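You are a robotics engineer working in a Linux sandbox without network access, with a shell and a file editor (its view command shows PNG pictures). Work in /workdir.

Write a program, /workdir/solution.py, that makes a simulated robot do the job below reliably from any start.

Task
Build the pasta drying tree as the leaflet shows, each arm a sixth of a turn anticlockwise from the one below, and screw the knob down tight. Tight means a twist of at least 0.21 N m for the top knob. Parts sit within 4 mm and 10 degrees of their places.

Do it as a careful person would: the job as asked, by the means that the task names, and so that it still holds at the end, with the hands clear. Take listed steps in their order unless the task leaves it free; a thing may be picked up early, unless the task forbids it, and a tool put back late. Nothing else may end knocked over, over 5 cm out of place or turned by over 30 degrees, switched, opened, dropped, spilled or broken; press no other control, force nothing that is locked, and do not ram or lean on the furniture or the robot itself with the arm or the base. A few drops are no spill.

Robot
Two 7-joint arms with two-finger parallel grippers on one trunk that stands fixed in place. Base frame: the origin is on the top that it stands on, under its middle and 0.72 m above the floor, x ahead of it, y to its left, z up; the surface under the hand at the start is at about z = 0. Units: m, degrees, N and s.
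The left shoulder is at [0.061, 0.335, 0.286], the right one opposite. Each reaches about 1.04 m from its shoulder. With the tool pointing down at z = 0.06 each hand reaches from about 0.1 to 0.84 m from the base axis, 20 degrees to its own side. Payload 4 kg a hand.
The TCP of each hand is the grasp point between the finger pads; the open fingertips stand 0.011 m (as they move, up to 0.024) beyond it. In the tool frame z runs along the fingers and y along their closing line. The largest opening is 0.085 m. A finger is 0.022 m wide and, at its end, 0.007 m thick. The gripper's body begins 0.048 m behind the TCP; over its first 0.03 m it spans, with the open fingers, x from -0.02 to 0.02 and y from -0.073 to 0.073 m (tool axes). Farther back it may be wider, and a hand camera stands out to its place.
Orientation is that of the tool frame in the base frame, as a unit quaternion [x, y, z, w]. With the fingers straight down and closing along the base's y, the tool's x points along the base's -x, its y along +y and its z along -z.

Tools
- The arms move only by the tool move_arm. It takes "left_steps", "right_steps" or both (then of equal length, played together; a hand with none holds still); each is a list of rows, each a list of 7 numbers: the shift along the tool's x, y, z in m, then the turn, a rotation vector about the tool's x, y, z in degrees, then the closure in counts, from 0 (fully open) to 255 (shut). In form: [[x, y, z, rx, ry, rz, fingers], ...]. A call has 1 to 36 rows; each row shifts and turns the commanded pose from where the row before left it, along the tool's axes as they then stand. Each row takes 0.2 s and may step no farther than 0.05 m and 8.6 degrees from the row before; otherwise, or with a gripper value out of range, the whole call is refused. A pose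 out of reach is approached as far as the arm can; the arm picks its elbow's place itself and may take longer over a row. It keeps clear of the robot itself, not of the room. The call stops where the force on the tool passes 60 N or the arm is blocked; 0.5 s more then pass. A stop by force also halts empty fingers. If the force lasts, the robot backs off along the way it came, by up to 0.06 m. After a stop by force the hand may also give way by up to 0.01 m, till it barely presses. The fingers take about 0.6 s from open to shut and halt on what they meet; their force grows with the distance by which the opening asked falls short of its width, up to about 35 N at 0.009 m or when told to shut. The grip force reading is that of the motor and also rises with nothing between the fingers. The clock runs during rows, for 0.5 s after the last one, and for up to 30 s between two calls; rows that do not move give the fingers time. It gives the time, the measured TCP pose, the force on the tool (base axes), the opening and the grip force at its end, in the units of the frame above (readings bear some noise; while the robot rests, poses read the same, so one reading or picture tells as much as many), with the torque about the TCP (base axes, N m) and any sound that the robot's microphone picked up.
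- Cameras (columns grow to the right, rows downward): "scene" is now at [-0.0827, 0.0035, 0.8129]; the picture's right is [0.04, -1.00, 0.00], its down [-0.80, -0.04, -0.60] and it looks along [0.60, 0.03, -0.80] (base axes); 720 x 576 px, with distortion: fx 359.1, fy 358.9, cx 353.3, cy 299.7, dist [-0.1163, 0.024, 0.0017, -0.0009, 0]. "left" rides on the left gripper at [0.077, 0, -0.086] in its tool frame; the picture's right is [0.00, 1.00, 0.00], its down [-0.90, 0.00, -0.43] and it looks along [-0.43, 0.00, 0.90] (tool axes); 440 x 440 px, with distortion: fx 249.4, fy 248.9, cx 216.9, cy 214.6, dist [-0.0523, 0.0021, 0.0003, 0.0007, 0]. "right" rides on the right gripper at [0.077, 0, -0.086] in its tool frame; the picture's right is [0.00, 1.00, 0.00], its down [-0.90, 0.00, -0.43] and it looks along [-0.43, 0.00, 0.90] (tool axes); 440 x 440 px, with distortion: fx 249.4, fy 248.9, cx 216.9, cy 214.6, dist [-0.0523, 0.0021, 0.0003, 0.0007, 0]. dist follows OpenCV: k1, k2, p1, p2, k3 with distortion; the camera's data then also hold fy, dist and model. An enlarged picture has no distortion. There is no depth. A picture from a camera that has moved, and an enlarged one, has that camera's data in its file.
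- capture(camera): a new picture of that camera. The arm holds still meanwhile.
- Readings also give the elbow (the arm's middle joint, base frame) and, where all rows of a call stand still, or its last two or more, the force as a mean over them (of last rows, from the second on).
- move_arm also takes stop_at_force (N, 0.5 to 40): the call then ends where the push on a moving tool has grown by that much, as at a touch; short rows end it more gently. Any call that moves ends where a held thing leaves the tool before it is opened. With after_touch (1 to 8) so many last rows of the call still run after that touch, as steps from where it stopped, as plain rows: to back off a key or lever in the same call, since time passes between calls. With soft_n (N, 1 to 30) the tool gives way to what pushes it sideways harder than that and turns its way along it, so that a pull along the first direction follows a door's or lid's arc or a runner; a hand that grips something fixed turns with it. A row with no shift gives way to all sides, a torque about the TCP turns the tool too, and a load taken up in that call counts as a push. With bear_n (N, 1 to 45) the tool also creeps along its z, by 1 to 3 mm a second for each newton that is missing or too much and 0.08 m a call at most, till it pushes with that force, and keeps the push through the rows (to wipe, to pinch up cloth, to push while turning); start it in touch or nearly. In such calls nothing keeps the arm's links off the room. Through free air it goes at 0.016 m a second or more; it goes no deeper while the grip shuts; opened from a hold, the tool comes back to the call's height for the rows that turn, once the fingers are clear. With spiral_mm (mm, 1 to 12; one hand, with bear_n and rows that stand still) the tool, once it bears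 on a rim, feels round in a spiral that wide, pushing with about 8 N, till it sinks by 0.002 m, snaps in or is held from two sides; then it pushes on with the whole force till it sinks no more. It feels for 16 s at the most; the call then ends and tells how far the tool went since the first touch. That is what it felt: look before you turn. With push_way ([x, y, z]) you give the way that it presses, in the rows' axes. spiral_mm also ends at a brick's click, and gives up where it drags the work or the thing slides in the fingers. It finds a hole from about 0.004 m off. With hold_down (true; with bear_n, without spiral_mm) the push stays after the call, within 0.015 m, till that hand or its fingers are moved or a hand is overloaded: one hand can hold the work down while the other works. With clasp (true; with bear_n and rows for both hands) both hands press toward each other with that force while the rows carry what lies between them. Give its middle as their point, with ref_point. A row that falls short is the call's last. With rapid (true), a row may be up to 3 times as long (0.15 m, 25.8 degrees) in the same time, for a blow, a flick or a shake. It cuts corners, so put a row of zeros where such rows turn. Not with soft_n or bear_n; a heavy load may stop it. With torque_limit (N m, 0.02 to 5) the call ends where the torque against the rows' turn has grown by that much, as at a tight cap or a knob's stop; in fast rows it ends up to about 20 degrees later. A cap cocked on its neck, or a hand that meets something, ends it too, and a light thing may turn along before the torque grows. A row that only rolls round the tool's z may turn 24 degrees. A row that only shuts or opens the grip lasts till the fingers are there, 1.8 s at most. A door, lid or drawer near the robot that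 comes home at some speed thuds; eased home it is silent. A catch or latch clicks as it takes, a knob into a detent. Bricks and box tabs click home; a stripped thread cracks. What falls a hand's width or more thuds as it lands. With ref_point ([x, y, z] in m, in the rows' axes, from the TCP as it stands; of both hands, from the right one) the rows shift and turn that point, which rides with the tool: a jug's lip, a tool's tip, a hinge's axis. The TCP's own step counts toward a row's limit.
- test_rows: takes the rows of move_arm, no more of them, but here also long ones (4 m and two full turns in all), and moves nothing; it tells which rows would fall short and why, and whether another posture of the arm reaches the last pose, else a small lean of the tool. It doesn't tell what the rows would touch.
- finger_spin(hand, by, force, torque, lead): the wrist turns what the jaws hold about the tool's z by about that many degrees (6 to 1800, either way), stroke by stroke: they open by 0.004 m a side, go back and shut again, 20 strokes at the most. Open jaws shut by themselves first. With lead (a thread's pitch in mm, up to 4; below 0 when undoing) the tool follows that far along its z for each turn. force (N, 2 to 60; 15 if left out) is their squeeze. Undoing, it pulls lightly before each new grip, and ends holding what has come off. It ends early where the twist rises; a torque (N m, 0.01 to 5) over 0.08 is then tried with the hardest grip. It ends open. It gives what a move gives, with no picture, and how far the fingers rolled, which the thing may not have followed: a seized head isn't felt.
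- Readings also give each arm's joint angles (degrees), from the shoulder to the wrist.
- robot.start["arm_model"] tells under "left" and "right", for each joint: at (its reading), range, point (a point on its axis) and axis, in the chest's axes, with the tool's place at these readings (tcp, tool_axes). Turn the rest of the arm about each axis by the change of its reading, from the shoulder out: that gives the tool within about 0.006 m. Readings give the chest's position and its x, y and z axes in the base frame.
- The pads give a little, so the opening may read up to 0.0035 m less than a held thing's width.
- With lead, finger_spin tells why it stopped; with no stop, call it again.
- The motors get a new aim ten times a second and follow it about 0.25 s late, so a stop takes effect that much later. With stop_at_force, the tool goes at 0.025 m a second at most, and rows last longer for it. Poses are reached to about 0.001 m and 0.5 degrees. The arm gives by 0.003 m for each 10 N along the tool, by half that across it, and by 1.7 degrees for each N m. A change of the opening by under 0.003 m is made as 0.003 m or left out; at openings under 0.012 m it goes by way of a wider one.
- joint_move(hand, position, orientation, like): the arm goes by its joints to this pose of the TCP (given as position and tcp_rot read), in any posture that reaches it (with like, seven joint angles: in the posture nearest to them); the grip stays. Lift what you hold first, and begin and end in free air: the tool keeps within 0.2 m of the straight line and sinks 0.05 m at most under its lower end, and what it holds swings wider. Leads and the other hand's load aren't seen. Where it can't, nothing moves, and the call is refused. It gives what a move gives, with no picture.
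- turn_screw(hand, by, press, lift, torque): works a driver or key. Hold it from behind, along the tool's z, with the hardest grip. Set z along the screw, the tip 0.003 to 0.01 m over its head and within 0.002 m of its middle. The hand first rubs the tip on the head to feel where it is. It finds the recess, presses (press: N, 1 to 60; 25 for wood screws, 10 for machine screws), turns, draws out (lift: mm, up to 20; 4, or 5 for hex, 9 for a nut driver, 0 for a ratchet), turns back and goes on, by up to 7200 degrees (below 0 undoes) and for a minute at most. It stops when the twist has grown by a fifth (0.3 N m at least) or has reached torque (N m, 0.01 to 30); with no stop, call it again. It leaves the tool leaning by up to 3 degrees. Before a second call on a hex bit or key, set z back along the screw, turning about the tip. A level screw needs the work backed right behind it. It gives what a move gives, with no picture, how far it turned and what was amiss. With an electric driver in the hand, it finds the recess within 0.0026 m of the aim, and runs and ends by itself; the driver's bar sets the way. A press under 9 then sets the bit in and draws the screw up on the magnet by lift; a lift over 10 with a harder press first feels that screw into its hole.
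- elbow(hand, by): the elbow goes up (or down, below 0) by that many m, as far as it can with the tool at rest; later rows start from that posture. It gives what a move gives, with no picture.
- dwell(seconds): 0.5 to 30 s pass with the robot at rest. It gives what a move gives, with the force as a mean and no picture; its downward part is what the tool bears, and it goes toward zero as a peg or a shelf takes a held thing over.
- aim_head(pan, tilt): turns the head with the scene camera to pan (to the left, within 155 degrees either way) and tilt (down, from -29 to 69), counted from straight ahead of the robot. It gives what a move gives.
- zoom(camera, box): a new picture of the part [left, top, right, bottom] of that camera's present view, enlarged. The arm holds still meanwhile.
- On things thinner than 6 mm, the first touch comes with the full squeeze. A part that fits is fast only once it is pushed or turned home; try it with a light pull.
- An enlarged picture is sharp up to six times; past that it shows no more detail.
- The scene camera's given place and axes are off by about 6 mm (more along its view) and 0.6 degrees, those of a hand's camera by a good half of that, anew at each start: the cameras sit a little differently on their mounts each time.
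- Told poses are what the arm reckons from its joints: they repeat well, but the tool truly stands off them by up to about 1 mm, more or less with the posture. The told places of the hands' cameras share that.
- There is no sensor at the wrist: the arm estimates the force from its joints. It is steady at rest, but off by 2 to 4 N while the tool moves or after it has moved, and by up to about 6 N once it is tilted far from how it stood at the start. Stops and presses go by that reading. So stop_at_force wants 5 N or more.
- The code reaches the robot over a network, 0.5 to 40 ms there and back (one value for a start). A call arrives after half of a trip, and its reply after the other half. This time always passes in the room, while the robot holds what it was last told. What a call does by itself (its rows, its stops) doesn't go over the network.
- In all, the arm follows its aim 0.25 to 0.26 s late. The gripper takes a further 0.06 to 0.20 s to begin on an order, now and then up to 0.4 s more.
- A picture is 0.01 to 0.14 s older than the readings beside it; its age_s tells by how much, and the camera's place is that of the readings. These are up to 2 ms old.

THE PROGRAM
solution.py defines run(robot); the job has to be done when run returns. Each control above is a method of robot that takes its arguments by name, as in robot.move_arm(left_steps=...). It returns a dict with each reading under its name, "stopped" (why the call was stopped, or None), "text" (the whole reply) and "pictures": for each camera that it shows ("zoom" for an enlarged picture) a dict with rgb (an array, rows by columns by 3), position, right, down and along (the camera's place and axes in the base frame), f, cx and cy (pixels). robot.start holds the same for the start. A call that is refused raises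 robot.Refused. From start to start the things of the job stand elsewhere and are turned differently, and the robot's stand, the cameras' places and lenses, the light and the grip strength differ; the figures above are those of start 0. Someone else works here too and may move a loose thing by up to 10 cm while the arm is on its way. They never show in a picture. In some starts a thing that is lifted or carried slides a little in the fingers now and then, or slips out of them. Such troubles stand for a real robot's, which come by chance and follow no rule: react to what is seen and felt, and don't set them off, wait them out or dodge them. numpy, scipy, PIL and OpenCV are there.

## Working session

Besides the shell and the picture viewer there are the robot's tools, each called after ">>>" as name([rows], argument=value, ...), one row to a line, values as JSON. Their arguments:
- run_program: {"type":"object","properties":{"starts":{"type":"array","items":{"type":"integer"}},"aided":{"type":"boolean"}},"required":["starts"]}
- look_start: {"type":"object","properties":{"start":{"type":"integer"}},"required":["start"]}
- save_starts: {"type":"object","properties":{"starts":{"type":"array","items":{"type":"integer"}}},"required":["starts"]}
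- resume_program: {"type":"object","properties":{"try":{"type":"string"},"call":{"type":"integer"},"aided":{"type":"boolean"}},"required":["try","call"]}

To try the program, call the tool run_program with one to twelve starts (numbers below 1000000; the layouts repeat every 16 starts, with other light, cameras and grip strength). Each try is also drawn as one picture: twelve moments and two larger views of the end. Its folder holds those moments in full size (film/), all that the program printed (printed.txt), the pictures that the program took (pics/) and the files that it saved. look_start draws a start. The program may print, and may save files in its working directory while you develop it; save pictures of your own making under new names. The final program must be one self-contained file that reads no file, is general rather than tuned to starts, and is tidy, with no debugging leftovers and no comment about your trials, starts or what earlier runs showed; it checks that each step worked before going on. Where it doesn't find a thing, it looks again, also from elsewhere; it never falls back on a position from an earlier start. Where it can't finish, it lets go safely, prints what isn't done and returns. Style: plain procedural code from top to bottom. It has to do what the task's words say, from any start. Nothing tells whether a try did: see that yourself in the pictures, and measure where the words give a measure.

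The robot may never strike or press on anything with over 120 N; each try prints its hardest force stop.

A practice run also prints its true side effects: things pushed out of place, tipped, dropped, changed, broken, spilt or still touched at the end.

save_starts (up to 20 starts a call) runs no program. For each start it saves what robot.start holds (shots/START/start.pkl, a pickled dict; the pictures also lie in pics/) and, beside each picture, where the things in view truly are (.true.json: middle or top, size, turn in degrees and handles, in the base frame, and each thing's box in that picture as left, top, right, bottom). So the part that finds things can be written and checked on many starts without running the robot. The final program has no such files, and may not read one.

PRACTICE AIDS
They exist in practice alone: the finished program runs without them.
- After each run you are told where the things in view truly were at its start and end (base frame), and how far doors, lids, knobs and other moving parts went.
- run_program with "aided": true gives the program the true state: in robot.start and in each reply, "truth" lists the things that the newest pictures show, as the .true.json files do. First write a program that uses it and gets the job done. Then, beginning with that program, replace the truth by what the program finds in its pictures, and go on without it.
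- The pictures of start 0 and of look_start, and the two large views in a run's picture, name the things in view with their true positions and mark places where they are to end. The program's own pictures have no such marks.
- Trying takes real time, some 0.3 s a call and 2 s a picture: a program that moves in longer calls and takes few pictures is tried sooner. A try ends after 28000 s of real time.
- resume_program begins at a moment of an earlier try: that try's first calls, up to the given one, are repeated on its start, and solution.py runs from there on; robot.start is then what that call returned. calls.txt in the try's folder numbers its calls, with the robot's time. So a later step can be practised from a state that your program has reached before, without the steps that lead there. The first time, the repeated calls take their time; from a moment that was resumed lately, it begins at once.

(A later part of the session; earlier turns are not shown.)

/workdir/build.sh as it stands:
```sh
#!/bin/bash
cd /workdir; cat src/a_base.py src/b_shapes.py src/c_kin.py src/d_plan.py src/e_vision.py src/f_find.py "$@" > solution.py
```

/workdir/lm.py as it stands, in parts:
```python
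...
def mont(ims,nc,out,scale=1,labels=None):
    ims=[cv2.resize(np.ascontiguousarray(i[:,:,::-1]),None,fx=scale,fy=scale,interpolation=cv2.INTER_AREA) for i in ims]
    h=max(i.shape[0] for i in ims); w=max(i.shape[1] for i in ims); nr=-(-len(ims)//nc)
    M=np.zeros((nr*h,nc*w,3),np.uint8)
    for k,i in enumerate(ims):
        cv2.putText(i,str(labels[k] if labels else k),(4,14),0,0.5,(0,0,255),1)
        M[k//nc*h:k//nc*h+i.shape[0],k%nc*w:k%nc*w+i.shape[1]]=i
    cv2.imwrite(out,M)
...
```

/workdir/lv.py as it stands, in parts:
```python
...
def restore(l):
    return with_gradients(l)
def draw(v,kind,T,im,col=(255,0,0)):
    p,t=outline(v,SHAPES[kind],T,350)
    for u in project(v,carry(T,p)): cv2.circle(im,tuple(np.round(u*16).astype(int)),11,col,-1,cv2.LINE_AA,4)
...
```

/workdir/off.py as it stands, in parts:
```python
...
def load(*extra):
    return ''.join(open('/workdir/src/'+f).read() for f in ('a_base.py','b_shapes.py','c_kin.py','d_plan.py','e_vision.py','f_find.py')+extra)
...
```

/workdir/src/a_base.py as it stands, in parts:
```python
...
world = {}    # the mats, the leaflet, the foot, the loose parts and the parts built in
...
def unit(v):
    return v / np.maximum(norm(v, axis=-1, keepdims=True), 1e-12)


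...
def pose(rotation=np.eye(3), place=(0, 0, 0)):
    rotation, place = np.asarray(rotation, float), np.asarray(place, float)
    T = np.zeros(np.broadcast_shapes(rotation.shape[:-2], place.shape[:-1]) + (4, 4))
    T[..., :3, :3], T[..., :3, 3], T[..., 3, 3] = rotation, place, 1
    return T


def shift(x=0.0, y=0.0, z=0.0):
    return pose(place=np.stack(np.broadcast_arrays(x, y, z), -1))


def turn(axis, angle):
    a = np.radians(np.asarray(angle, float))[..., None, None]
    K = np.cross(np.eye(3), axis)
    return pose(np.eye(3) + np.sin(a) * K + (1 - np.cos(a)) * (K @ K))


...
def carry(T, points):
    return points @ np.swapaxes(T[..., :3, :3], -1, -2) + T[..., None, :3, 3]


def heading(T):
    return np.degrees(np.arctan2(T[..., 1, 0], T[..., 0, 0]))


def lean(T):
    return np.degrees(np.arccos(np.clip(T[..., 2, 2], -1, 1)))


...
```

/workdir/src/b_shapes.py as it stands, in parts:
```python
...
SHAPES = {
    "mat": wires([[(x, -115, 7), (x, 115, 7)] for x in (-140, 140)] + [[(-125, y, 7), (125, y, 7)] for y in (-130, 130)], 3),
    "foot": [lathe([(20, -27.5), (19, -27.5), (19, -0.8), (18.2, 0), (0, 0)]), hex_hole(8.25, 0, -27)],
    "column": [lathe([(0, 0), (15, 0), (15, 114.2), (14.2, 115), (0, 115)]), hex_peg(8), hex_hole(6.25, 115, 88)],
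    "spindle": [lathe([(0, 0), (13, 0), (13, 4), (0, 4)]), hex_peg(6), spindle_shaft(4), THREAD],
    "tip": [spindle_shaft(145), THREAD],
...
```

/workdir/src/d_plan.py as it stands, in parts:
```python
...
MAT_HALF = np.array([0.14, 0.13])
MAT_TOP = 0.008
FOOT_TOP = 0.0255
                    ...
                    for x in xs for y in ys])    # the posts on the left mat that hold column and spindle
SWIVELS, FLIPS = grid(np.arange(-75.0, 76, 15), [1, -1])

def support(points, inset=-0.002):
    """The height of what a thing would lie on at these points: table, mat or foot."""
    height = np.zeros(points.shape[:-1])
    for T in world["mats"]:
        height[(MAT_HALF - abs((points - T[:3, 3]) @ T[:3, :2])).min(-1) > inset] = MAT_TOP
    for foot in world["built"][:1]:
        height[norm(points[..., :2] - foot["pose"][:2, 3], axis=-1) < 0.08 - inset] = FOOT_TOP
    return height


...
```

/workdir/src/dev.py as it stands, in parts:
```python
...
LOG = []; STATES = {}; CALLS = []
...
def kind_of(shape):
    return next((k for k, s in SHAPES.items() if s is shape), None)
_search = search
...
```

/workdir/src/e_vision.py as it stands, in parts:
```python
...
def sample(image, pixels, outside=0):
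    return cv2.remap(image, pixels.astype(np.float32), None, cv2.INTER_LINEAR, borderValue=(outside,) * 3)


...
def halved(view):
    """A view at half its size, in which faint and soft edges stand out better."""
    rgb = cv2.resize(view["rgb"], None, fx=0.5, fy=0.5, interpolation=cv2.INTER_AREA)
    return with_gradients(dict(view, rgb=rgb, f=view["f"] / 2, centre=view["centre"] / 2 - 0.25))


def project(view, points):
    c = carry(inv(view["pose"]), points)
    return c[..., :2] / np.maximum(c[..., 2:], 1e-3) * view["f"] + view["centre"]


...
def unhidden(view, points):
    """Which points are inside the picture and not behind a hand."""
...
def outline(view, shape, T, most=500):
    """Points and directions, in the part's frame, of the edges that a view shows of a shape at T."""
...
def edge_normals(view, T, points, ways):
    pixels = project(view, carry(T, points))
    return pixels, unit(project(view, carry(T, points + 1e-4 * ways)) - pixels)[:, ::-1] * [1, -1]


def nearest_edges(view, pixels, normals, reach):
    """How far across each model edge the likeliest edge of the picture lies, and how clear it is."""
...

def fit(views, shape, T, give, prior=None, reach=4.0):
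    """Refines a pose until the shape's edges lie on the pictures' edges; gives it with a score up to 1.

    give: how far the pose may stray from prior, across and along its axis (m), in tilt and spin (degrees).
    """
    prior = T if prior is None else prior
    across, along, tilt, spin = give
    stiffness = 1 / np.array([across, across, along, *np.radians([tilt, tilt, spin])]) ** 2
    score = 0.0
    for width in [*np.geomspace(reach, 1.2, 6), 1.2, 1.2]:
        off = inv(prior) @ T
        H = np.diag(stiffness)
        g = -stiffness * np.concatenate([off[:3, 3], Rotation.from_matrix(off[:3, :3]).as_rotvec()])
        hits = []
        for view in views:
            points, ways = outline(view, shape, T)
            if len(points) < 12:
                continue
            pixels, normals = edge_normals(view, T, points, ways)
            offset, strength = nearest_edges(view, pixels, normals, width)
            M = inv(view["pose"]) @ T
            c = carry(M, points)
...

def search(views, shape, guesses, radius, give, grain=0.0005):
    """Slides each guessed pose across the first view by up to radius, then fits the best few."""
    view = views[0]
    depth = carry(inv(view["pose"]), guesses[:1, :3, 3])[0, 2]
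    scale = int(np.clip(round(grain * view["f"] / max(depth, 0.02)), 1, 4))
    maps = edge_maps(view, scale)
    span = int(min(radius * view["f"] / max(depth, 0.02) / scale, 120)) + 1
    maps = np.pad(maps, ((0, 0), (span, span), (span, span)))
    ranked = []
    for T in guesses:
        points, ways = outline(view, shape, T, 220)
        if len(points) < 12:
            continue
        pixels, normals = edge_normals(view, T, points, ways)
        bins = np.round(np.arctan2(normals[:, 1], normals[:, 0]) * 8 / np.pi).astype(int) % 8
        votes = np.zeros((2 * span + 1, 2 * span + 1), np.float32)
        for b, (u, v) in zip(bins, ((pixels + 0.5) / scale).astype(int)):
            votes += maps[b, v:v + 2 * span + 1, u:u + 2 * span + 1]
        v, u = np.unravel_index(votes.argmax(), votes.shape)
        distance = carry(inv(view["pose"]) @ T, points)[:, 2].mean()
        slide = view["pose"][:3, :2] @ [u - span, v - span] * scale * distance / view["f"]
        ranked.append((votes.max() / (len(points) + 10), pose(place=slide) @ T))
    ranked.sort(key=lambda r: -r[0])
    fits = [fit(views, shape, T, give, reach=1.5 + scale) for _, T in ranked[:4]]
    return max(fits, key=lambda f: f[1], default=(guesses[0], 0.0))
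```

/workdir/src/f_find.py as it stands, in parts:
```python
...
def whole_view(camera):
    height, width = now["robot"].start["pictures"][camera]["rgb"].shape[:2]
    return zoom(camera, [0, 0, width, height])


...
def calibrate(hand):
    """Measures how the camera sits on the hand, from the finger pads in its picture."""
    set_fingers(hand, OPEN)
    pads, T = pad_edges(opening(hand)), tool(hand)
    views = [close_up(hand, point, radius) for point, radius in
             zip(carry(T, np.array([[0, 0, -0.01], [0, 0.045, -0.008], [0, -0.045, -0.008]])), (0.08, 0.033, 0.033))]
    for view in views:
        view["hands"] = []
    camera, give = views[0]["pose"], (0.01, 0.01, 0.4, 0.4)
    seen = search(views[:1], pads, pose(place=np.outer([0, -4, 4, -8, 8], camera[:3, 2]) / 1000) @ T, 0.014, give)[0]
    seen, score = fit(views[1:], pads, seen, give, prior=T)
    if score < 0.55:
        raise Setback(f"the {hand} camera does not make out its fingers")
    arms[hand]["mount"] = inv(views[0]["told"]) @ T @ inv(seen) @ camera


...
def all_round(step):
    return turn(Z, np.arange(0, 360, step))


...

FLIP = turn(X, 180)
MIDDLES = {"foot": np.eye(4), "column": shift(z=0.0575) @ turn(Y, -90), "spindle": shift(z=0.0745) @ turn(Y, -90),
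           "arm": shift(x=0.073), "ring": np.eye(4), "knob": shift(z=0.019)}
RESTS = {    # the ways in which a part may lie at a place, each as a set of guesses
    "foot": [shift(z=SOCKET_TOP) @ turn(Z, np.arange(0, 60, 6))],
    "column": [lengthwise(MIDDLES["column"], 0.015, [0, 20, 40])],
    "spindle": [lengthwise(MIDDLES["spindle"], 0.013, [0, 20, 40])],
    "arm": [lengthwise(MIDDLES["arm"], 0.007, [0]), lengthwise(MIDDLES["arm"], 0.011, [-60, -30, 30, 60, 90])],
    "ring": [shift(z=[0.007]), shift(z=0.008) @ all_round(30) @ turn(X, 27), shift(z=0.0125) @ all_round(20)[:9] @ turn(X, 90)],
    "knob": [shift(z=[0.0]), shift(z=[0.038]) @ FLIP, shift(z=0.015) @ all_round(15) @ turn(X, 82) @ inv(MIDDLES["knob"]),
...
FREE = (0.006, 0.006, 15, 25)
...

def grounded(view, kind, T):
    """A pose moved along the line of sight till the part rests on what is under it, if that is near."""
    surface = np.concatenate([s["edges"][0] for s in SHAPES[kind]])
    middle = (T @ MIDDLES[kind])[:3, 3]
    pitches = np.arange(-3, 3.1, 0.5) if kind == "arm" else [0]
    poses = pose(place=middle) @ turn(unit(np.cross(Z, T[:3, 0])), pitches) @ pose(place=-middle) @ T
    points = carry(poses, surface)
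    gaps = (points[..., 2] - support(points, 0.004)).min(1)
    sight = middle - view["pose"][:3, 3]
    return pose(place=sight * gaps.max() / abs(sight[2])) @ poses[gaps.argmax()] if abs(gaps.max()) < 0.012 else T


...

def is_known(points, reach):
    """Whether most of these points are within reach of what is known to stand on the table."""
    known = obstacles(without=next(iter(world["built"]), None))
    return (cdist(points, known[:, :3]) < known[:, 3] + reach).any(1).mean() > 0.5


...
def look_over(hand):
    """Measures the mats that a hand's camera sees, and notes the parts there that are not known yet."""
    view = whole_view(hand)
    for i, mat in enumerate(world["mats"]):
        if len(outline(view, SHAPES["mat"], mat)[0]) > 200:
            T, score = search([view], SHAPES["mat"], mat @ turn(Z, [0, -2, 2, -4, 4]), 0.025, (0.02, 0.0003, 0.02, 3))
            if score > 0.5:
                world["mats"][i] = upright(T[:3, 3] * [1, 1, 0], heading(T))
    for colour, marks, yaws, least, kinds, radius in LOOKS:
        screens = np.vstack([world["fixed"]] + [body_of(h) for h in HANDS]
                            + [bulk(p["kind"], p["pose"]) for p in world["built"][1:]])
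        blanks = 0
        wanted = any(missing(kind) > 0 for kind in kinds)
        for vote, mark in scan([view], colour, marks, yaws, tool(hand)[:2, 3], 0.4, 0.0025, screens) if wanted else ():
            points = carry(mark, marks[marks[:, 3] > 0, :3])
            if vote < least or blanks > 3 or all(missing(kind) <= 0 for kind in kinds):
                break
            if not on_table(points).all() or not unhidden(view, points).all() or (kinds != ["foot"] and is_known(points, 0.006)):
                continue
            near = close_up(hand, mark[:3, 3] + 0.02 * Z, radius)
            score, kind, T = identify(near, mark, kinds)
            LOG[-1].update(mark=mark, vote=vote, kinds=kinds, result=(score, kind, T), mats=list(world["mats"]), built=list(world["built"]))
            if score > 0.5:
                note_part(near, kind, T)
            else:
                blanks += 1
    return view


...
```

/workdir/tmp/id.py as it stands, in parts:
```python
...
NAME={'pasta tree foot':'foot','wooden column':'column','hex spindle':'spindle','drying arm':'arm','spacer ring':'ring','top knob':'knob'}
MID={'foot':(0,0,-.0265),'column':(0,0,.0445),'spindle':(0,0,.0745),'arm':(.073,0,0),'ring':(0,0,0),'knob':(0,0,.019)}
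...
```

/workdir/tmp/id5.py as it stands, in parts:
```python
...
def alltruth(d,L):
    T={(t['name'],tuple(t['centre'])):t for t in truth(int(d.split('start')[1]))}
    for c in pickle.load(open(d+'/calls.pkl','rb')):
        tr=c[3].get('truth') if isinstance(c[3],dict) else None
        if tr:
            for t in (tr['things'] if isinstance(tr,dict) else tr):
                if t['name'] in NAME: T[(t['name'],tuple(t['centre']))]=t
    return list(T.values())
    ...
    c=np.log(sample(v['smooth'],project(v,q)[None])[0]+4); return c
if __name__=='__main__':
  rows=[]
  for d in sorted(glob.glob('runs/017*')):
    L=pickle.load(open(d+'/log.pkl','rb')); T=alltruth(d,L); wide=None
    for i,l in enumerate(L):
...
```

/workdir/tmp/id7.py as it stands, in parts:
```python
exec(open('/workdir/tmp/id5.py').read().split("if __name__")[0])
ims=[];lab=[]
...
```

View /workdir/tmp/a.png

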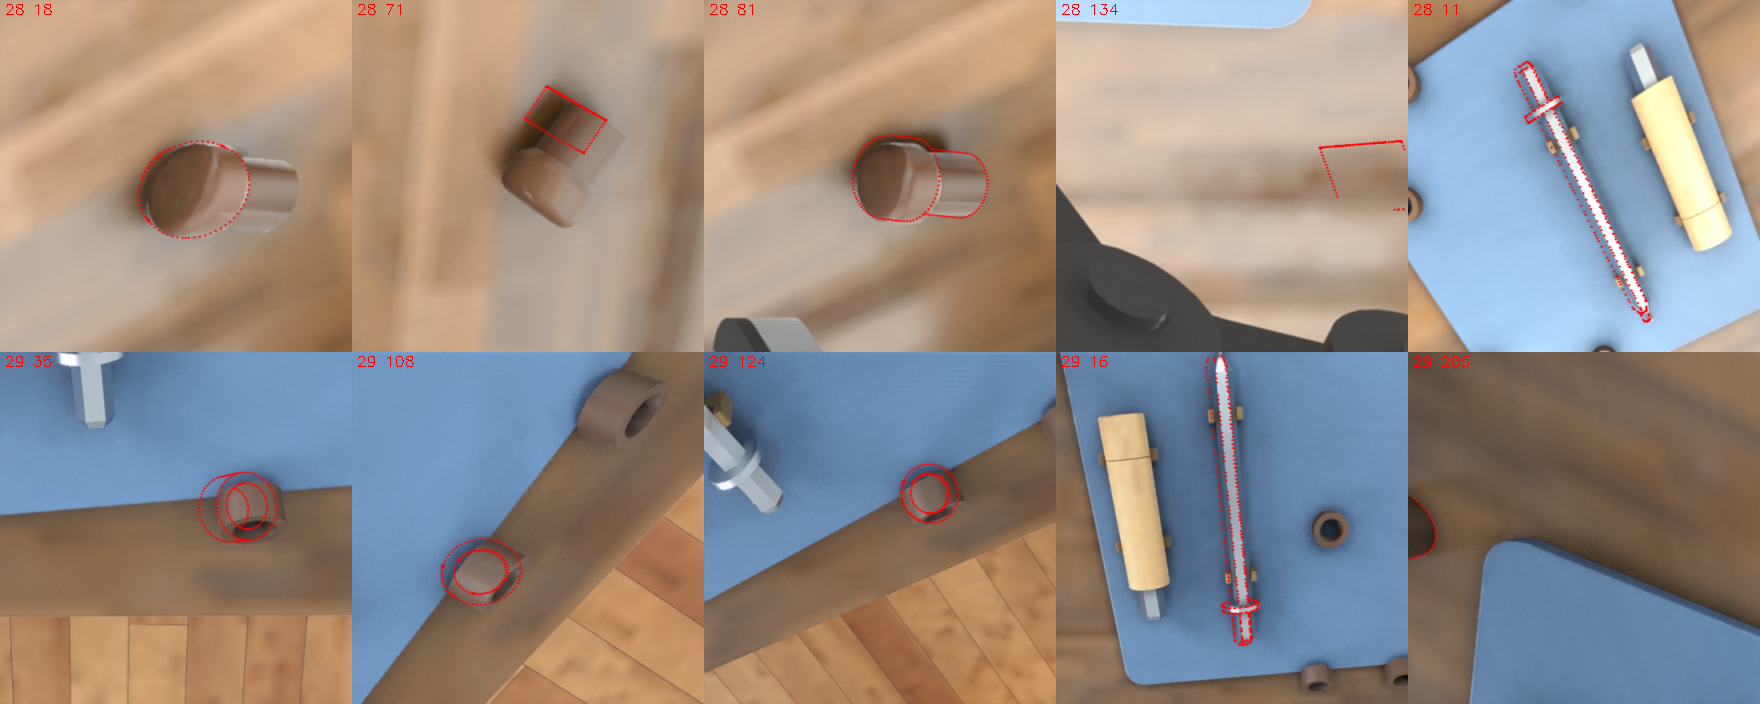

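```bash
cd /workdir && python3 - <<'E'
def sub(f,a,b,n=1):
    s=open(f).read(); assert a in s,(f,a); open(f,'w').write(s.replace(a,b,n))
f='src/e_vision.py'
sub(f,'''def fit(views, shape, T, give, prior=None, reach=4.0):
    """Refines a pose until the shape's edges lie on the pictures' edges; gives it with a score up to 1.

    give: how far the pose may stray from prior, across and along its axis (m), in tilt and spin (degrees).
    """
    prior = T if prior is None else prior
    across, along, tilt, spin = give
    stiffness = 1 / np.array([across, across, along, *np.radians([tilt, tilt, spin])]) ** 2
    score = 0.0
    for width in [*np.geomspace(reach, 1.2, 6), 1.2, 1.2]:
        off = inv(prior) @ T
        H = np.diag(stiffness)
        g = -stiffness * np.concatenate([off[:3, 3], Rotation.from_matrix(off[:3, :3]).as_rotvec()])
''','''def fit(views, shape, T, give, prior=None, reach=4.0, resting=()):
    """Refines a pose until the shape's edges lie on the pictures' edges; gives it with a score up to 1.

    give: how far the pose may stray from prior, across and along its axis (m), in tilt and spin (degrees).
    resting: points of the part that keep their height.
    """
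    prior = T if prior is None else prior
    across, along, tilt, spin = give
    stiffness = np.diag(1 / np.array([across, across, along, *np.radians([tilt, tilt, spin])]) ** 2)
    for point in resting:
        lift = np.concatenate([prior[2, :3], np.cross(point, prior[2, :3])]) / 0.0002
        stiffness += np.outer(lift, lift)
    score = 0.0
    for width in [*np.geomspace(reach, 1.2, 6), 1.2, 1.2]:
        off = inv(prior) @ T
        H = stiffness.copy()
        g = -stiffness @ np.concatenate([off[:3, 3], Rotation.from_matrix(off[:3, :3]).as_rotvec()])
''')
sub(f,'''def search(views, shape, guesses, radius, give, grain=0.0005):
    """Slides each guessed pose across the first view by up to radius, then fits the best few."""
    view = views[0]
    depth''','''def slide(view, shape, guesses, radius, grain):
    """Slides each guessed pose across a view by up to radius; gives them best first, and their grain in pixels."""
    depth''')
sub(f,'''        slide = view["pose"][:3, :2] @ [u - span, v - span] * scale * distance / view["f"]
        ranked.append((votes.max() / (len(points) + 10), pose(place=slide) @ T))
    ranked.sort(key=lambda r: -r[0])
    fits = [fit(views, shape, T, give, reach=1.5 + scale) for _, T in ranked[:4]]
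    return max(fits, key=lambda f: f[1], default=(guesses[0], 0.0))
''','''        way = view["pose"][:3, :2] @ [u - span, v - span] * scale * distance / view["f"]
        ranked.append((votes.max() / (len(points) + 10), pose(place=way) @ T))
    return [T for _, T in sorted(ranked, key=lambda r: -r[0])], scale


def search(view, shape, guesses, radius, give):
    """The best fit of a shape within radius of any of the guessed poses, with its score."""
    poses, scale = slide(view, shape, guesses, radius, 0.0005)
    fits = [fit([view], shape, T, give, reach=1.5 + scale) for T in poses[:4]]
    return max(fits, key=lambda f: f[1], default=(guesses[0], 0.0))
''')
import re
for g in ('src/f_find.py','src/g_job.py'):
    s=open(g).read(); s=s.replace('search([view],','search(view,').replace('search(views[:1],','search(views[0],'); open(g,'w').write(s)
sub('src/dev.py','''def search(views, shape, guesses, radius, give, grain=0.0005):
    T, s = _search(views, shape, guesses, radius, give, grain)
    for v in views:
        if 'id' in v: LOG[v['id']]['fits'].append(dict(kind=kind_of(shape), T=T, score=s, guesses=guesses, radius=radius, give=give, grain=grain, views=[w.get('id') for w in views]))
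''','''def search(v, shape, guesses, radius, give):
    T, s = _search(v, shape, guesses, radius, give)
    if 'id' in v: LOG[v['id']]['fits'].append(dict(kind=kind_of(shape), T=T, score=s, guesses=guesses, radius=radius, give=give))
''')
sub('src/d_plan.py','''        height[(MAT_HALF - abs((points - T[:3, 3]) @ T[:3, :2])).min(-1) > inset] = MAT_TOP
''','''        height[(MAT_HALF - abs((points - T[:3, 3]) @ T[:3, :2])).min(-1) > inset] = MAT_TOP
    for bed in carry(world["mats"][0], SPINDLE_BEDS):
        height[norm(points[..., :2] - bed[:2], axis=-1) < 0.008] = bed[2]
''')
sub('src/d_plan.py','''SWIVELS, FLIPS''','''SPINDLE_BEDS = np.array([(0.049, -0.026, 0.016), (-0.064, -0.026, 0.016)])
SWIVELS, FLIPS''')
s=open('src/f_find.py').read()
a=s.index('def grounded('); b=s.index('def is_known(')
s=s[:a]+'''def surface(kind):
    return np.concatenate([s["edges"][0] for s in SHAPES[kind]])


def grounded(view, kind, T):
    """A pose moved along the line of sight, a long part's also tipped, till the part rests on what is under it."""
    middle = (T @ MIDDLES[kind])[:3, 3]
    sight = middle - view["pose"][:3, 3]
    level = unit(np.cross(Z, (T @ MIDDLES[kind])[:3, 0]))
    poses = pose(place=middle) @ turn(level, np.arange(-6, 6.1, 0.5) if kind in LONG else [0]) @ pose(place=-middle) @ T
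    for _ in range(2):
        points = carry(poses, surface(kind)[::2])
        gaps = (points[..., 2] - support(points, 0.003)).min(1) - FOOT_TOP * (kind == "foot")
        poses = pose(place=np.outer(gaps / abs(sight[2]), sight)) @ poses
    return poses[(poses @ MIDDLES[kind])[:, 2, 3].argmin()]


def fit_lying(view, kind, T, reach):
    resting = carry(MIDDLES[kind], np.outer([-0.07, 0.07] if kind in LONG else [0], X))
    return fit([view], SHAPES[kind], grounded(view, kind, T), FREE, reach=reach, resting=resting)[0]


def likeness(view, kind, T):
    """Up to 1, how well the edges of a part at T show, in the mean and in their rarest direction."""
    points, ways = outline(view, SHAPES[kind], T)
    if len(points) < 12:
        return 0.0
    pixels, normals = edge_normals(view, T, points, ways)
    offset, strength = nearest_edges(view, pixels, normals, 1.2)
    hits = strength * np.exp(-0.5 * offset ** 2)
    weights = (normals @ np.linalg.eigh(normals.T @ normals)[1][:, 0]) ** 4
    return np.sqrt(hits.mean() * min(hits.mean(), weights @ hits / weights.sum()))


def material(view, kind, T):
    """Whether the picture shows steel, pale wood or dark wood inside the outline of a part at T."""
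    points, _, one, two = np.concatenate([s["edges"] for s in SHAPES[kind]], 1)
    inner = project(view, carry(T, points - 0.0015 * unit(one + two)))
    red, green, blue = np.median(np.log(sample(view["smooth"], inner[None])[0] + 4), 0) - world["wood"]
    return "steel" if red - blue < -0.5 else "pale" if green > 0.15 else "dark"


def identify(view, mark, kinds):
    """Which of these parts lies at a mark, and how: score, kind and pose."""
    base, small = shift(z=support(mark[None, :3, 3])[0]) @ mark, halved(view)
    best = (0, 0.0, None, None)
    for kind in kinds:
        for guesses in RESTS[kind]:
            poses, scale = slide(small, SHAPES[kind], base @ guesses, 0.024, 0.0008)
            for T in poses[:5]:
                T = fit_lying(small, kind, fit_lying(small, kind, T, 1.5 + scale), 2.0)
                score = likeness(small, kind, T)
                merit = (score - 0.3) * np.sqrt(len(outline(view, SHAPES[kind], T)[0]))
                if merit > best[0] and material(view, kind, T) == MATERIALS[kind]:
                    best = (merit, score, kind, T)
    _, score, kind, T = best
    if kind is None or unhidden(view, carry(T, surface(kind))).mean() < 0.85:
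        return 0.0, kind, T
    return score, kind, fit_lying(view, kind, T, 2.0)


'''+s[b:]
s=s.replace('''FLIP = turn(X, 180)
''','''FLIP = turn(X, 180)
LONG = ("column", "spindle", "arm")
MATERIALS = {"foot": "steel", "column": "pale", "spindle": "steel", "arm": "pale", "ring": "dark", "knob": "dark"}
''')
s=s.replace('''shift(z=0.008) @ all_round(30) @ turn(X, 27), shift''','''np.concatenate([shift(z=0.008) @ all_round(24) @ turn(X, tilt) for tilt in (24, 36)]),
             shift''')
s=s.replace('''    view = whole_view(hand)
    for i, mat''','''    view = whole_view(hand)
    colours = np.log(view["smooth"].reshape(-1, 3) + 4)
    world["wood"] = np.median(colours[colours[:, 0] - colours[:, 2] > 0.3], 0)
    for i, mat''')
open('src/f_find.py','w').write(s)
E
cat > tmp/bench.py <<'E'
exec(open('/workdir/tmp/id5.py').read().split("if __name__")[0])
import time,os
from multiprocessing import Pool
def cases():
    C=[]
    for d in sorted(glob.glob('runs/017*')+glob.glob('runs/016*')):
        L=pickle.load(open(d+'/log.pkl','rb')); T=alltruth(d,L); wide=None; nf=0
        for i,l in enumerate(L):
            if 'result' not in l:
                if l['f']<300: W=np.log(wide['rgb'].reshape(-1,3)+4.) if 0 else np.log(l['rgb'].reshape(-1,3)+4.); wood=np.median(W[(W[:,0]-W[:,2])>.3],0)
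                continue
            c=[t for t in T if NAME[t['name']] in l['kinds'] and norm(np.subtract(t['centre'],l['mark'][:3,3])[:2])<(.045 if 'arm' in l['kinds'] else .03)]
            if not c:
                if l['result'][0]<.52 or '016' in d: continue
                nf+=1
                if nf%2: continue
            C.append((d[5:8]+'_'+d[-2:].strip('t'),i,{k:v for k,v in l.items() if k not in('fits','truth')},wood,T,c[0] if c else None))
    return C
if not os.path.exists('tmp/cases.pkl'): pickle.dump(cases(),open('tmp/cases.pkl','wb'))
C=pickle.load(open('tmp/cases.pkl','rb'))
def do(j):
    d,i,l,wood,T,t0=C[j]; world.update(mats=l['mats'],built=l['built'] if l['kinds']!=['foot'] else [],wood=wood); v=restore(l); a=time.time()
    sc,k,P=identify(v,l['mark'],l['kinds']); a=time.time()-a
    vis=unhidden(v,np.array(t0['centre'])+np.array([[0,0,0],[.015,0,0],[-.015,0,0],[0,.015,0],[0,-.015,0]])).all() if t0 else 0
    if k is None: return (j,d,i,None,0,0,0,0,t0 and NAME[t0['name']],vis,P,a)
    c=carry(P,np.array([MID[k]]))[0]; t=min(T,key=lambda t:norm(np.subtract(t['centre'],c))); e=norm(c-t['centre'])*1000
    tl=min(abs(lean(P)-t['tilt']),abs(180-lean(P)-t['tilt']) if k!='knob' else 999)
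    return (j,d,i,k,NAME[t['name']]==k and e<6 and tl<12,sc,e,tl,t0 and NAME[t0['name']],vis,P,a)
if __name__=='__main__':
    sel=[j for j in range(len(C)) if len(sys.argv)<2 or sys.argv[1] in C[j][2]['kinds']]
    with Pool(2) as p: R=p.map(do,sel,4)
    ims=[];lab=[]
    def add(r):
        l=C[r[0]][2]; im=l['rgb'].copy()
        if r[3]: draw(restore(l),r[3],r[10],im)
        ims.append(im); lab.append('%s %d %s %.2f'%(r[1],r[2],r[3],r[5]))
    for k in RESTS:
        G=[r for r in R if r[3]==k and r[4] and r[5]>0]; F=[r for r in R if r[3]==k and not r[4]]; M=[r for r in R if r[8]==k and r[9] and not(r[4] and r[5]>.5)]
        if G: print(k,'good',len(G),'scores',np.sort([r[5]*100 for r in G])[:7].round(),'err',np.percentile([r[6] for r in G],[50,90,100]),'tilt',np.percentile([r[7] for r in G],[50,90,100]),'false',np.sort([r[5]*100 for r in F])[::-1][:7].round(),'missed',[(r[1],r[2],r[3],round(float(r[5]),2),round(r[6])) for r in M])
        for r in M+[r for r in F if r[5]>.52 and r not in M]: add(r)
    print(len(R),'time',np.mean([r[11] for r in R]))
    if ims: mont(ims[:21],7,'tmp/a.png',.6,lab)
E
OMP_NUM_THREADS=1 OPENBLAS_NUM_THREADS=1 timeout 570 python3 tmp/bench.py
```

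```text
foot good 8 scores [58. 60. 60. 64. 65. 65. 66.] err [0.7 1.5 1.5] tilt [0.3 1.  1. ] false [] missed []
column good 7 scores [62. 63. 67. 75. 75. 76. 79.] err [0.6 0.8 0.9] tilt [0.2 0.2 0.2] false [] missed []
spindle good 21 scores [49. 53. 54. 56. 56. 58. 59.] err [1.4 2.8 3.5] tilt [0.1 0.1 5.3] false [41.  0.] missed [('016_12', 12, 'spindle', 0.49, 2)]
arm good 51 scores [59. 65. 65. 65. 66. 67. 67.] err [1.  1.6 2.1] tilt [ 0.9  6.6 11.6] false [76. 73. 71. 51. 45. 45. 43.] missed [('016_1', 15, 'arm', 0.0, 3), ('016_1', 16, None, 0.0, 0), ('016_13', 40, 'arm', 0.0, 4), ('016_13', 41, 'arm', 0.71, 1), ('016_13', 42, 'arm', 0.0, 4), ('016_13', 43, 'arm', 0.0, 1), ('017_17', 38, 'arm', 0.76, 2), ('017_28', 33, 'arm', 0.73, 2)]
ring good 48 scores [40. 40. 57. 59. 59. 59. 60.] err [1.3 2.2 4.9] tilt [0.3 0.7 9.3] false [65. 65. 64. 57. 54. 53. 53.] missed [('017_17', 80, 'ring', 0.4, 4), ('017_17', 144, 'ring', 0.65, 8), ('017_17', 206, 'ring', 0.37, 9), ('017_17', 208, 'ring', 0.38, 10), ('017_22', 157, 'ring', 0.4, 5), ('017_22', 162, 'ring', 0.38, 10), ('017_29', 35, 'ring', 0.4, 9), ('017_29', 110, 'knob', 0.39, 16)]
knob good 15 scores [43. 55. 56. 57. 59. 59. 60.] err [1.1 1.6 2.2] tilt [0.3 1.5 1.9] false [44. 40. 39. 38. 36. 35. 35.] missed [('017_28', 67, 'knob', 0.43, 1), ('017_28', 71, 'ring', 0.48, 16)]
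301 time 1.0105026425713322
```

View /workdir/tmp/a.png

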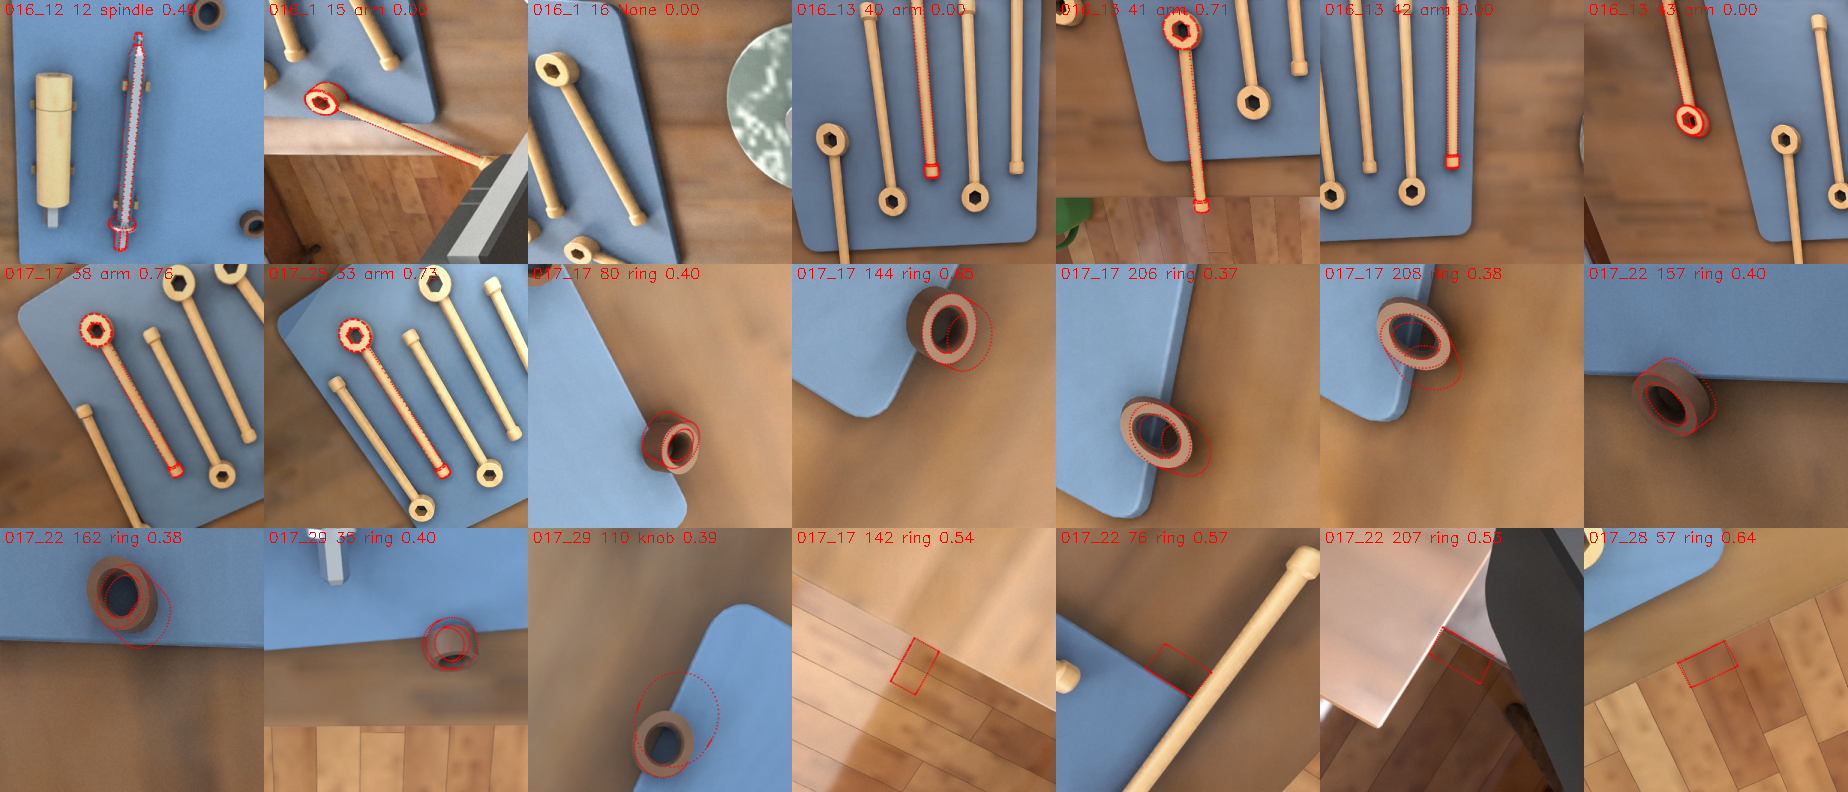

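```bash
cd /workdir && python3 - <<'E'
def sub(f,a,b,n=1):
    s=open(f).read(); assert a in s,(f,a); open(f,'w').write(s.replace(a,b,n))
f='src/f_find.py'
s=open(f).read()
a=s.index('def grounded('); b=s.index('def fit_lying(')
s=s[:a]+'''def grounded(view, kind, T):
    """The lowest pose near T in which a part rests on what is under it and looks much the same in a view."""
    middle = T @ MIDDLES[kind]
    sight, turns = middle[:3, 3] - view["pose"][:3, 3], [pose(middle[:3, :3])]
    if abs(T[2, 2]) > 0.96:
        turns.append(turn(Z, heading(T)) @ (FLIP if T[2, 2] < 0 else np.eye(4)))
    if kind in LONG:
        turns = np.concatenate([turn(unit(np.cross(Z, middle[:3, 0])), np.arange(-6, 6.1, 0.5)) @ R for R in turns])
    middles = pose(place=middle[:3, 3]) @ np.array(turns)
    for _ in range(2):
        points = carry(middles @ inv(MIDDLES[kind]), surface(kind)[::2])
        gaps = (points[..., 2] - support(points, 0.003)).min(1) - FOOT_TOP * (kind == "foot")
        middles = pose(place=np.outer(gaps / abs(sight[2]), sight)) @ middles
    return middles[middles[:, 2, 3].argmin()] @ inv(MIDDLES[kind])


'''+s[b:]
a=s.index('def material('); b=s.index('def is_known(')
s=s[:a]+'''def coloured_like(view, kind, T):
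    """Whether the picture shows the part's steel, pale wood or dark wood inside its outline."""
    points, _, one, two = np.concatenate([s["edges"] for s in SHAPES[kind]], 1)
    inner = project(view, carry(T, points - 0.0015 * unit(one + two)))
    red, green, blue = np.median(np.log(sample(view["smooth"], inner[None])[0] + 4), 0) - world["wood"]
    if kind in ("foot", "spindle"):
        return red - blue < -0.45
    return red - blue > -0.55 and (green > 0.1 if kind in LONG else green < 0.55)


def identify(view, mark, kinds):
    """Which of these parts lies at a mark, and how: score, kind and pose."""
    base, small = shift(z=support(mark[None, :3, 3])[0]) @ mark, halved(view)
    best = (0, 0.0, None, None)
    for kind in kinds:
        for guesses in RESTS[kind]:
            poses, scale = slide(small, SHAPES[kind], base @ guesses, 0.024, 0.0008)
            for T in poses[:5]:
                T = fit_lying(small, kind, fit_lying(small, kind, T, 1.5 + scale), 2.0)
                score = likeness(small, kind, T)
                if kind == "ring" and abs(T[2, 2]) < 0.5:    # on its rim it is a mere rectangle, like much else
                    score -= 0.12
                merit = (score - 0.3) * np.sqrt(len(outline(view, SHAPES[kind], T)[0]))
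                if merit > best[0] and coloured_like(view, kind, T):
                    best = (merit, score, kind, T)
    _, score, kind, T = best
    if kind is None or unhidden(view, carry(T, surface(kind))).mean() < 0.8:
        return 0.0, kind, T
    return score, kind, grounded(view, kind, fit_lying(view, kind, T, 2.0))


'''+s[b:]
s=s.replace('''MATERIALS = {"foot": "steel", "column": "pale", "spindle": "steel", "arm": "pale", "ring": "dark", "knob": "dark"}
''','')
open(f,'w').write(s)
E
OMP_NUM_THREADS=1 OPENBLAS_NUM_THREADS=1 timeout 570 python3 tmp/bench.py
```

```text
foot good 8 scores [58. 60. 60. 63. 65. 65. 65.] err [1.  1.3 1.5] tilt [0. 0. 0.] false [] missed []
column good 7 scores [62. 63. 67. 75. 75. 76. 79.] err [0.6 0.8 0.9] tilt [0.2 0.2 0.2] false [] missed []
spindle good 21 scores [49. 53. 54. 56. 56. 58. 59.] err [1.4 2.8 3.5] tilt [0.1 0.3 5.3] false [41.  0.] missed [('016_12', 12, 'spindle', 0.49, 2)]
arm good 54 scores [59. 64. 65. 66. 66. 66. 67.] err [0.8 1.6 2.1] tilt [0.  0.5 9. ] false [71. 51. 45. 45. 43. 38. 38.] missed [('016_1', 16, None, 0.0, 0), ('016_13', 40, 'arm', 0.0, 4), ('016_13', 41, 'arm', 0.71, 1), ('016_13', 42, 'arm', 0.0, 4), ('016_13', 43, 'arm', 0.0, 1)]
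ring good 49 scores [40. 40. 57. 59. 59. 59. 60.] err [1.2 2.  5. ] tilt [0.  0.5 6.7] false [65. 53. 52. 52. 50. 46. 45.] missed [('017_17', 80, 'ring', 0.4, 4), ('017_17', 144, 'ring', 0.65, 8), ('017_17', 208, 'ring', 0.38, 10), ('017_22', 157, 'ring', 0.4, 5), ('017_22', 162, 'ring', 0.38, 10), ('017_29', 35, 'ring', 0.4, 9), ('017_29', 110, 'knob', 0.39, 15)]
knob good 17 scores [43. 49. 55. 56. 56. 56. 59.] err [1.1 1.9 5.8] tilt [0.  1.8 4. ] false [44. 39. 39. 39. 38. 36. 35.] missed [('017_28', 67, 'knob', 0.43, 0), ('017_28', 71, 'ring', 0.36, 16)]
301 time 1.100530630726355
```

```bash
cd /workdir && cat > tmp/b2.py <<'E'
exec(open('/workdir/tmp/bench.py').read().split("if __name__=='__main__':\n    sel")[0])
last=None
for d,i,l,wood,T,t0 in C:
    m=[(np.round(M[:2,3]*1000).astype(int).tolist(),round(float(heading(M)),1)) for M in l['mats']]
    if d[:3]=='017' and m[0]!=last: print(d,i,m[0],end=' | '); last=m[0]
print()
for j,(d,i,l,wood,T,t0) in enumerate(C):
    if (d,i) in (('017_22',162),('017_17',144),('017_17',80),('017_29',110),('017_29',35)):
        world.update(mats=l['mats'],built=l['built'],wood=wood); v=restore(l); small=halved(v); base=shift(z=support(l['mark'][None,:3,3])[0])@l['mark']
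        print(d,i,'mark off',(l['mark'][:2,3]-t0['centre'][:2])*1000,t0['tilt'],'cam',l['pose'][:3,3]-t0['centre'])
        for g in RESTS['ring'][:2]:
            poses,scale=slide(small,SHAPES['ring'],base@g,.024,.0008)
            for P in poses[:5]:
                G=grounded(v,'ring',P); F=fit_lying(small,'ring',fit_lying(small,'ring',P,1.5+scale),2.0)
                print('   ',scale,(P[:3,3]-t0['centre'])*1000,(G[:3,3]-t0['centre'])*1000,(F[:3,3]-t0['centre'])*1000,round(lean(F)),round(likeness(small,'ring',F),2),coloured_like(v,'ring',F))
E
python3 tmp/b2.py
```

```text
017_17 10 ([475, 390], -0.0) | 017_17 51 ([475, 390], -0.1) | 017_17 69 ([475, 390], -0.0) | 017_17 183 ([471, 389], 0.2) | 017_22 10 ([498, 283], -2.1) | 017_22 52 ([497, 282], -2.4) | 017_22 87 ([497, 283], -2.2) | 017_22 220 ([496, 283], -2.4) | 017_28 10 ([544, 443], -2.2) | 017_28 67 ([544, 443], -2.3) | 017_28 81 ([544, 442], -2.2) | 017_28 134 ([545, 442], -2.2) | 017_29 10 ([234, 573], 5.2) | 017_29 97 ([234, 574], 5.2) | 017_29 134 ([235, 573], 5.2) | 017_29 188 ([234, 574], 5.2) | 
017_17 80 mark off [ -6.2 -29.2] 36 cam [ 0.  -0.2  0.4]
    1 [ 3.1 -9.4  4.4] [ 3.1 -8.1  2. ] [ 1.6 -6.6  2. ] 5 0.25 True
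    1 [-1.6 -6.8  5.4] [-1.6 -4.1 -0. ] [-1.9 -2.8 -0.2] 31 0.4 True
    1 [-0.  -7.7  5.4] [-0. -7.  4.] [-0.2 -3.2  1.8] 26 0.39 True
    1 [-1.  -7.1  5.4] [-1.1 -5.7  2.7] [-0.5 -3.5  1.8] 24 0.39 True
    1 [-1.6 -6.8  5.4] [-1.6 -5.9  3.7] [-0.6 -3.9  2.4] 24 0.4 True
    1 [-1.  -7.1  5.4] [-1.1 -4.3 -0. ] [-1.3 -3.4  0.3] 42 0.36 True
017_17 144 mark off [-8.8 28. ] 36 cam [-0.   0.   0.4]
    2 [ -6.4   3.6 -16.7] [-7.   4.3 -6. ] [-5.4  4.7 -6. ] 5 0.24 True
    2 [ -7.3   3.3 -15.7] [-8.2  4.2 -0. ] [-8.  -0.3  0.1] 30 0.65 True
    2 [ -5.5   4.3 -15.7] [-6.5  5.2 -0. ] [-6.9  5.4 -0.2] 32 0.26 True
    2 [ -5.5   4.3 -15.7] [-6.5  5.2 -0. ] [-6.9  5.4 -0.4] 32 0.26 True
    2 [ -9.1   2.2 -15.7] [-9.9  3.2 -0. ] [-10.6   1.3   0.6] 43 0.34 True
    2 [ -5.5   4.3 -15.7] [-6.4  5.1 -1.5] [-6.5  5.4 -0.6] 31 0.25 True
017_22 162 mark off [-4.4 25.9] 0 cam [-0.1  0.1  0.4]
    2 [  3.6   3.6 -18.8] [-1.4  5.7  0. ] [-0.1  4.5  0. ] 4 0.35 True
    2 [  5.7   3.7 -17.7] [-0.8  6.3  6. ] [-1.   5.   5.8] 32 0.3 True
    2 [  3.6   3.7 -17.7] [-2.8  6.4  6. ] [-3.1  5.4  5.5] 31 0.34 True
    2 [  2.6   3.7 -17.7] [-3.3  6.2  4.5] [-3.2  5.7  4.8] 26 0.37 True
    2 [  4.6   3.7 -17.7] [-1.8  6.3  6. ] [-1.9  6.1  5.8] 34 0.32 True
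    2 [  0.5   3.8 -17.7] [-5.7  6.4  6. ] [-6.4  5.   5.9] 34 0.38 True
017_29 35 mark off [  4.3 -26.6] 39 cam [-0.2 -0.1  0.4]
    1 [ 1.6 -2.3 -7.3] [-2.8 -3.6  2. ] [-1.9 -3.1  2. ] 8 0.27 True
    1 [ 2.2 -2.3 -6. ] [-4.4 -4.3  7.5] [-5.2 -2.1  7.9] 30 0.4 True
    1 [ 4.4 -2.4 -5. ] [ 1.9 -3.1 -0. ] [ 1.1 -2.4  0.6] 43 0.36 True
    1 [ 1.1 -3.5 -6.5] [-5.9 -5.6  7.9] [-5.3 -5.6  8. ] 36 0.39 True
    1 [ 4.9 -2.4 -4.7] [ 2.6 -3.1 -0. ] [ 0.2 -1.6  0.5] 45 0.33 True
    1 [ 1.1 -2.3 -6.5] [-5.9 -4.4  8. ] [-5.3 -2.3  7.4] 30 0.37 True
017_29 110 mark off [-16.3  22.6] 0 cam [-0.  -0.   0.4]
    2 [-1.9  5.4  2.3] [-1.7  5.7  0. ] [-0.3  4.6 -0. ] 6 0.28 True
    2 [-2.8  5.   3.2] [-3.1  4.7  5.9] [-3.7  4.   6. ] 41 0.32 True
    2 [-3.7  4.5  3.2] [-3.9  4.2  5.9] [-3.8  3.9  6.3] 41 0.32 True
    2 [-1.9  5.5  3.2] [-2.1  5.3  5.5] [-1.9  5.2  6.5] 44 0.32 True
    2 [-3.7  4.5  3.2] [-3.8  4.4  4.5] [-3.8  4.   6.1] 40 0.32 True
    2 [-2.8  5.   3.2] [-2.9  4.9  4.4] [-1.6  5.4  3.6] 19 0.17 True
```

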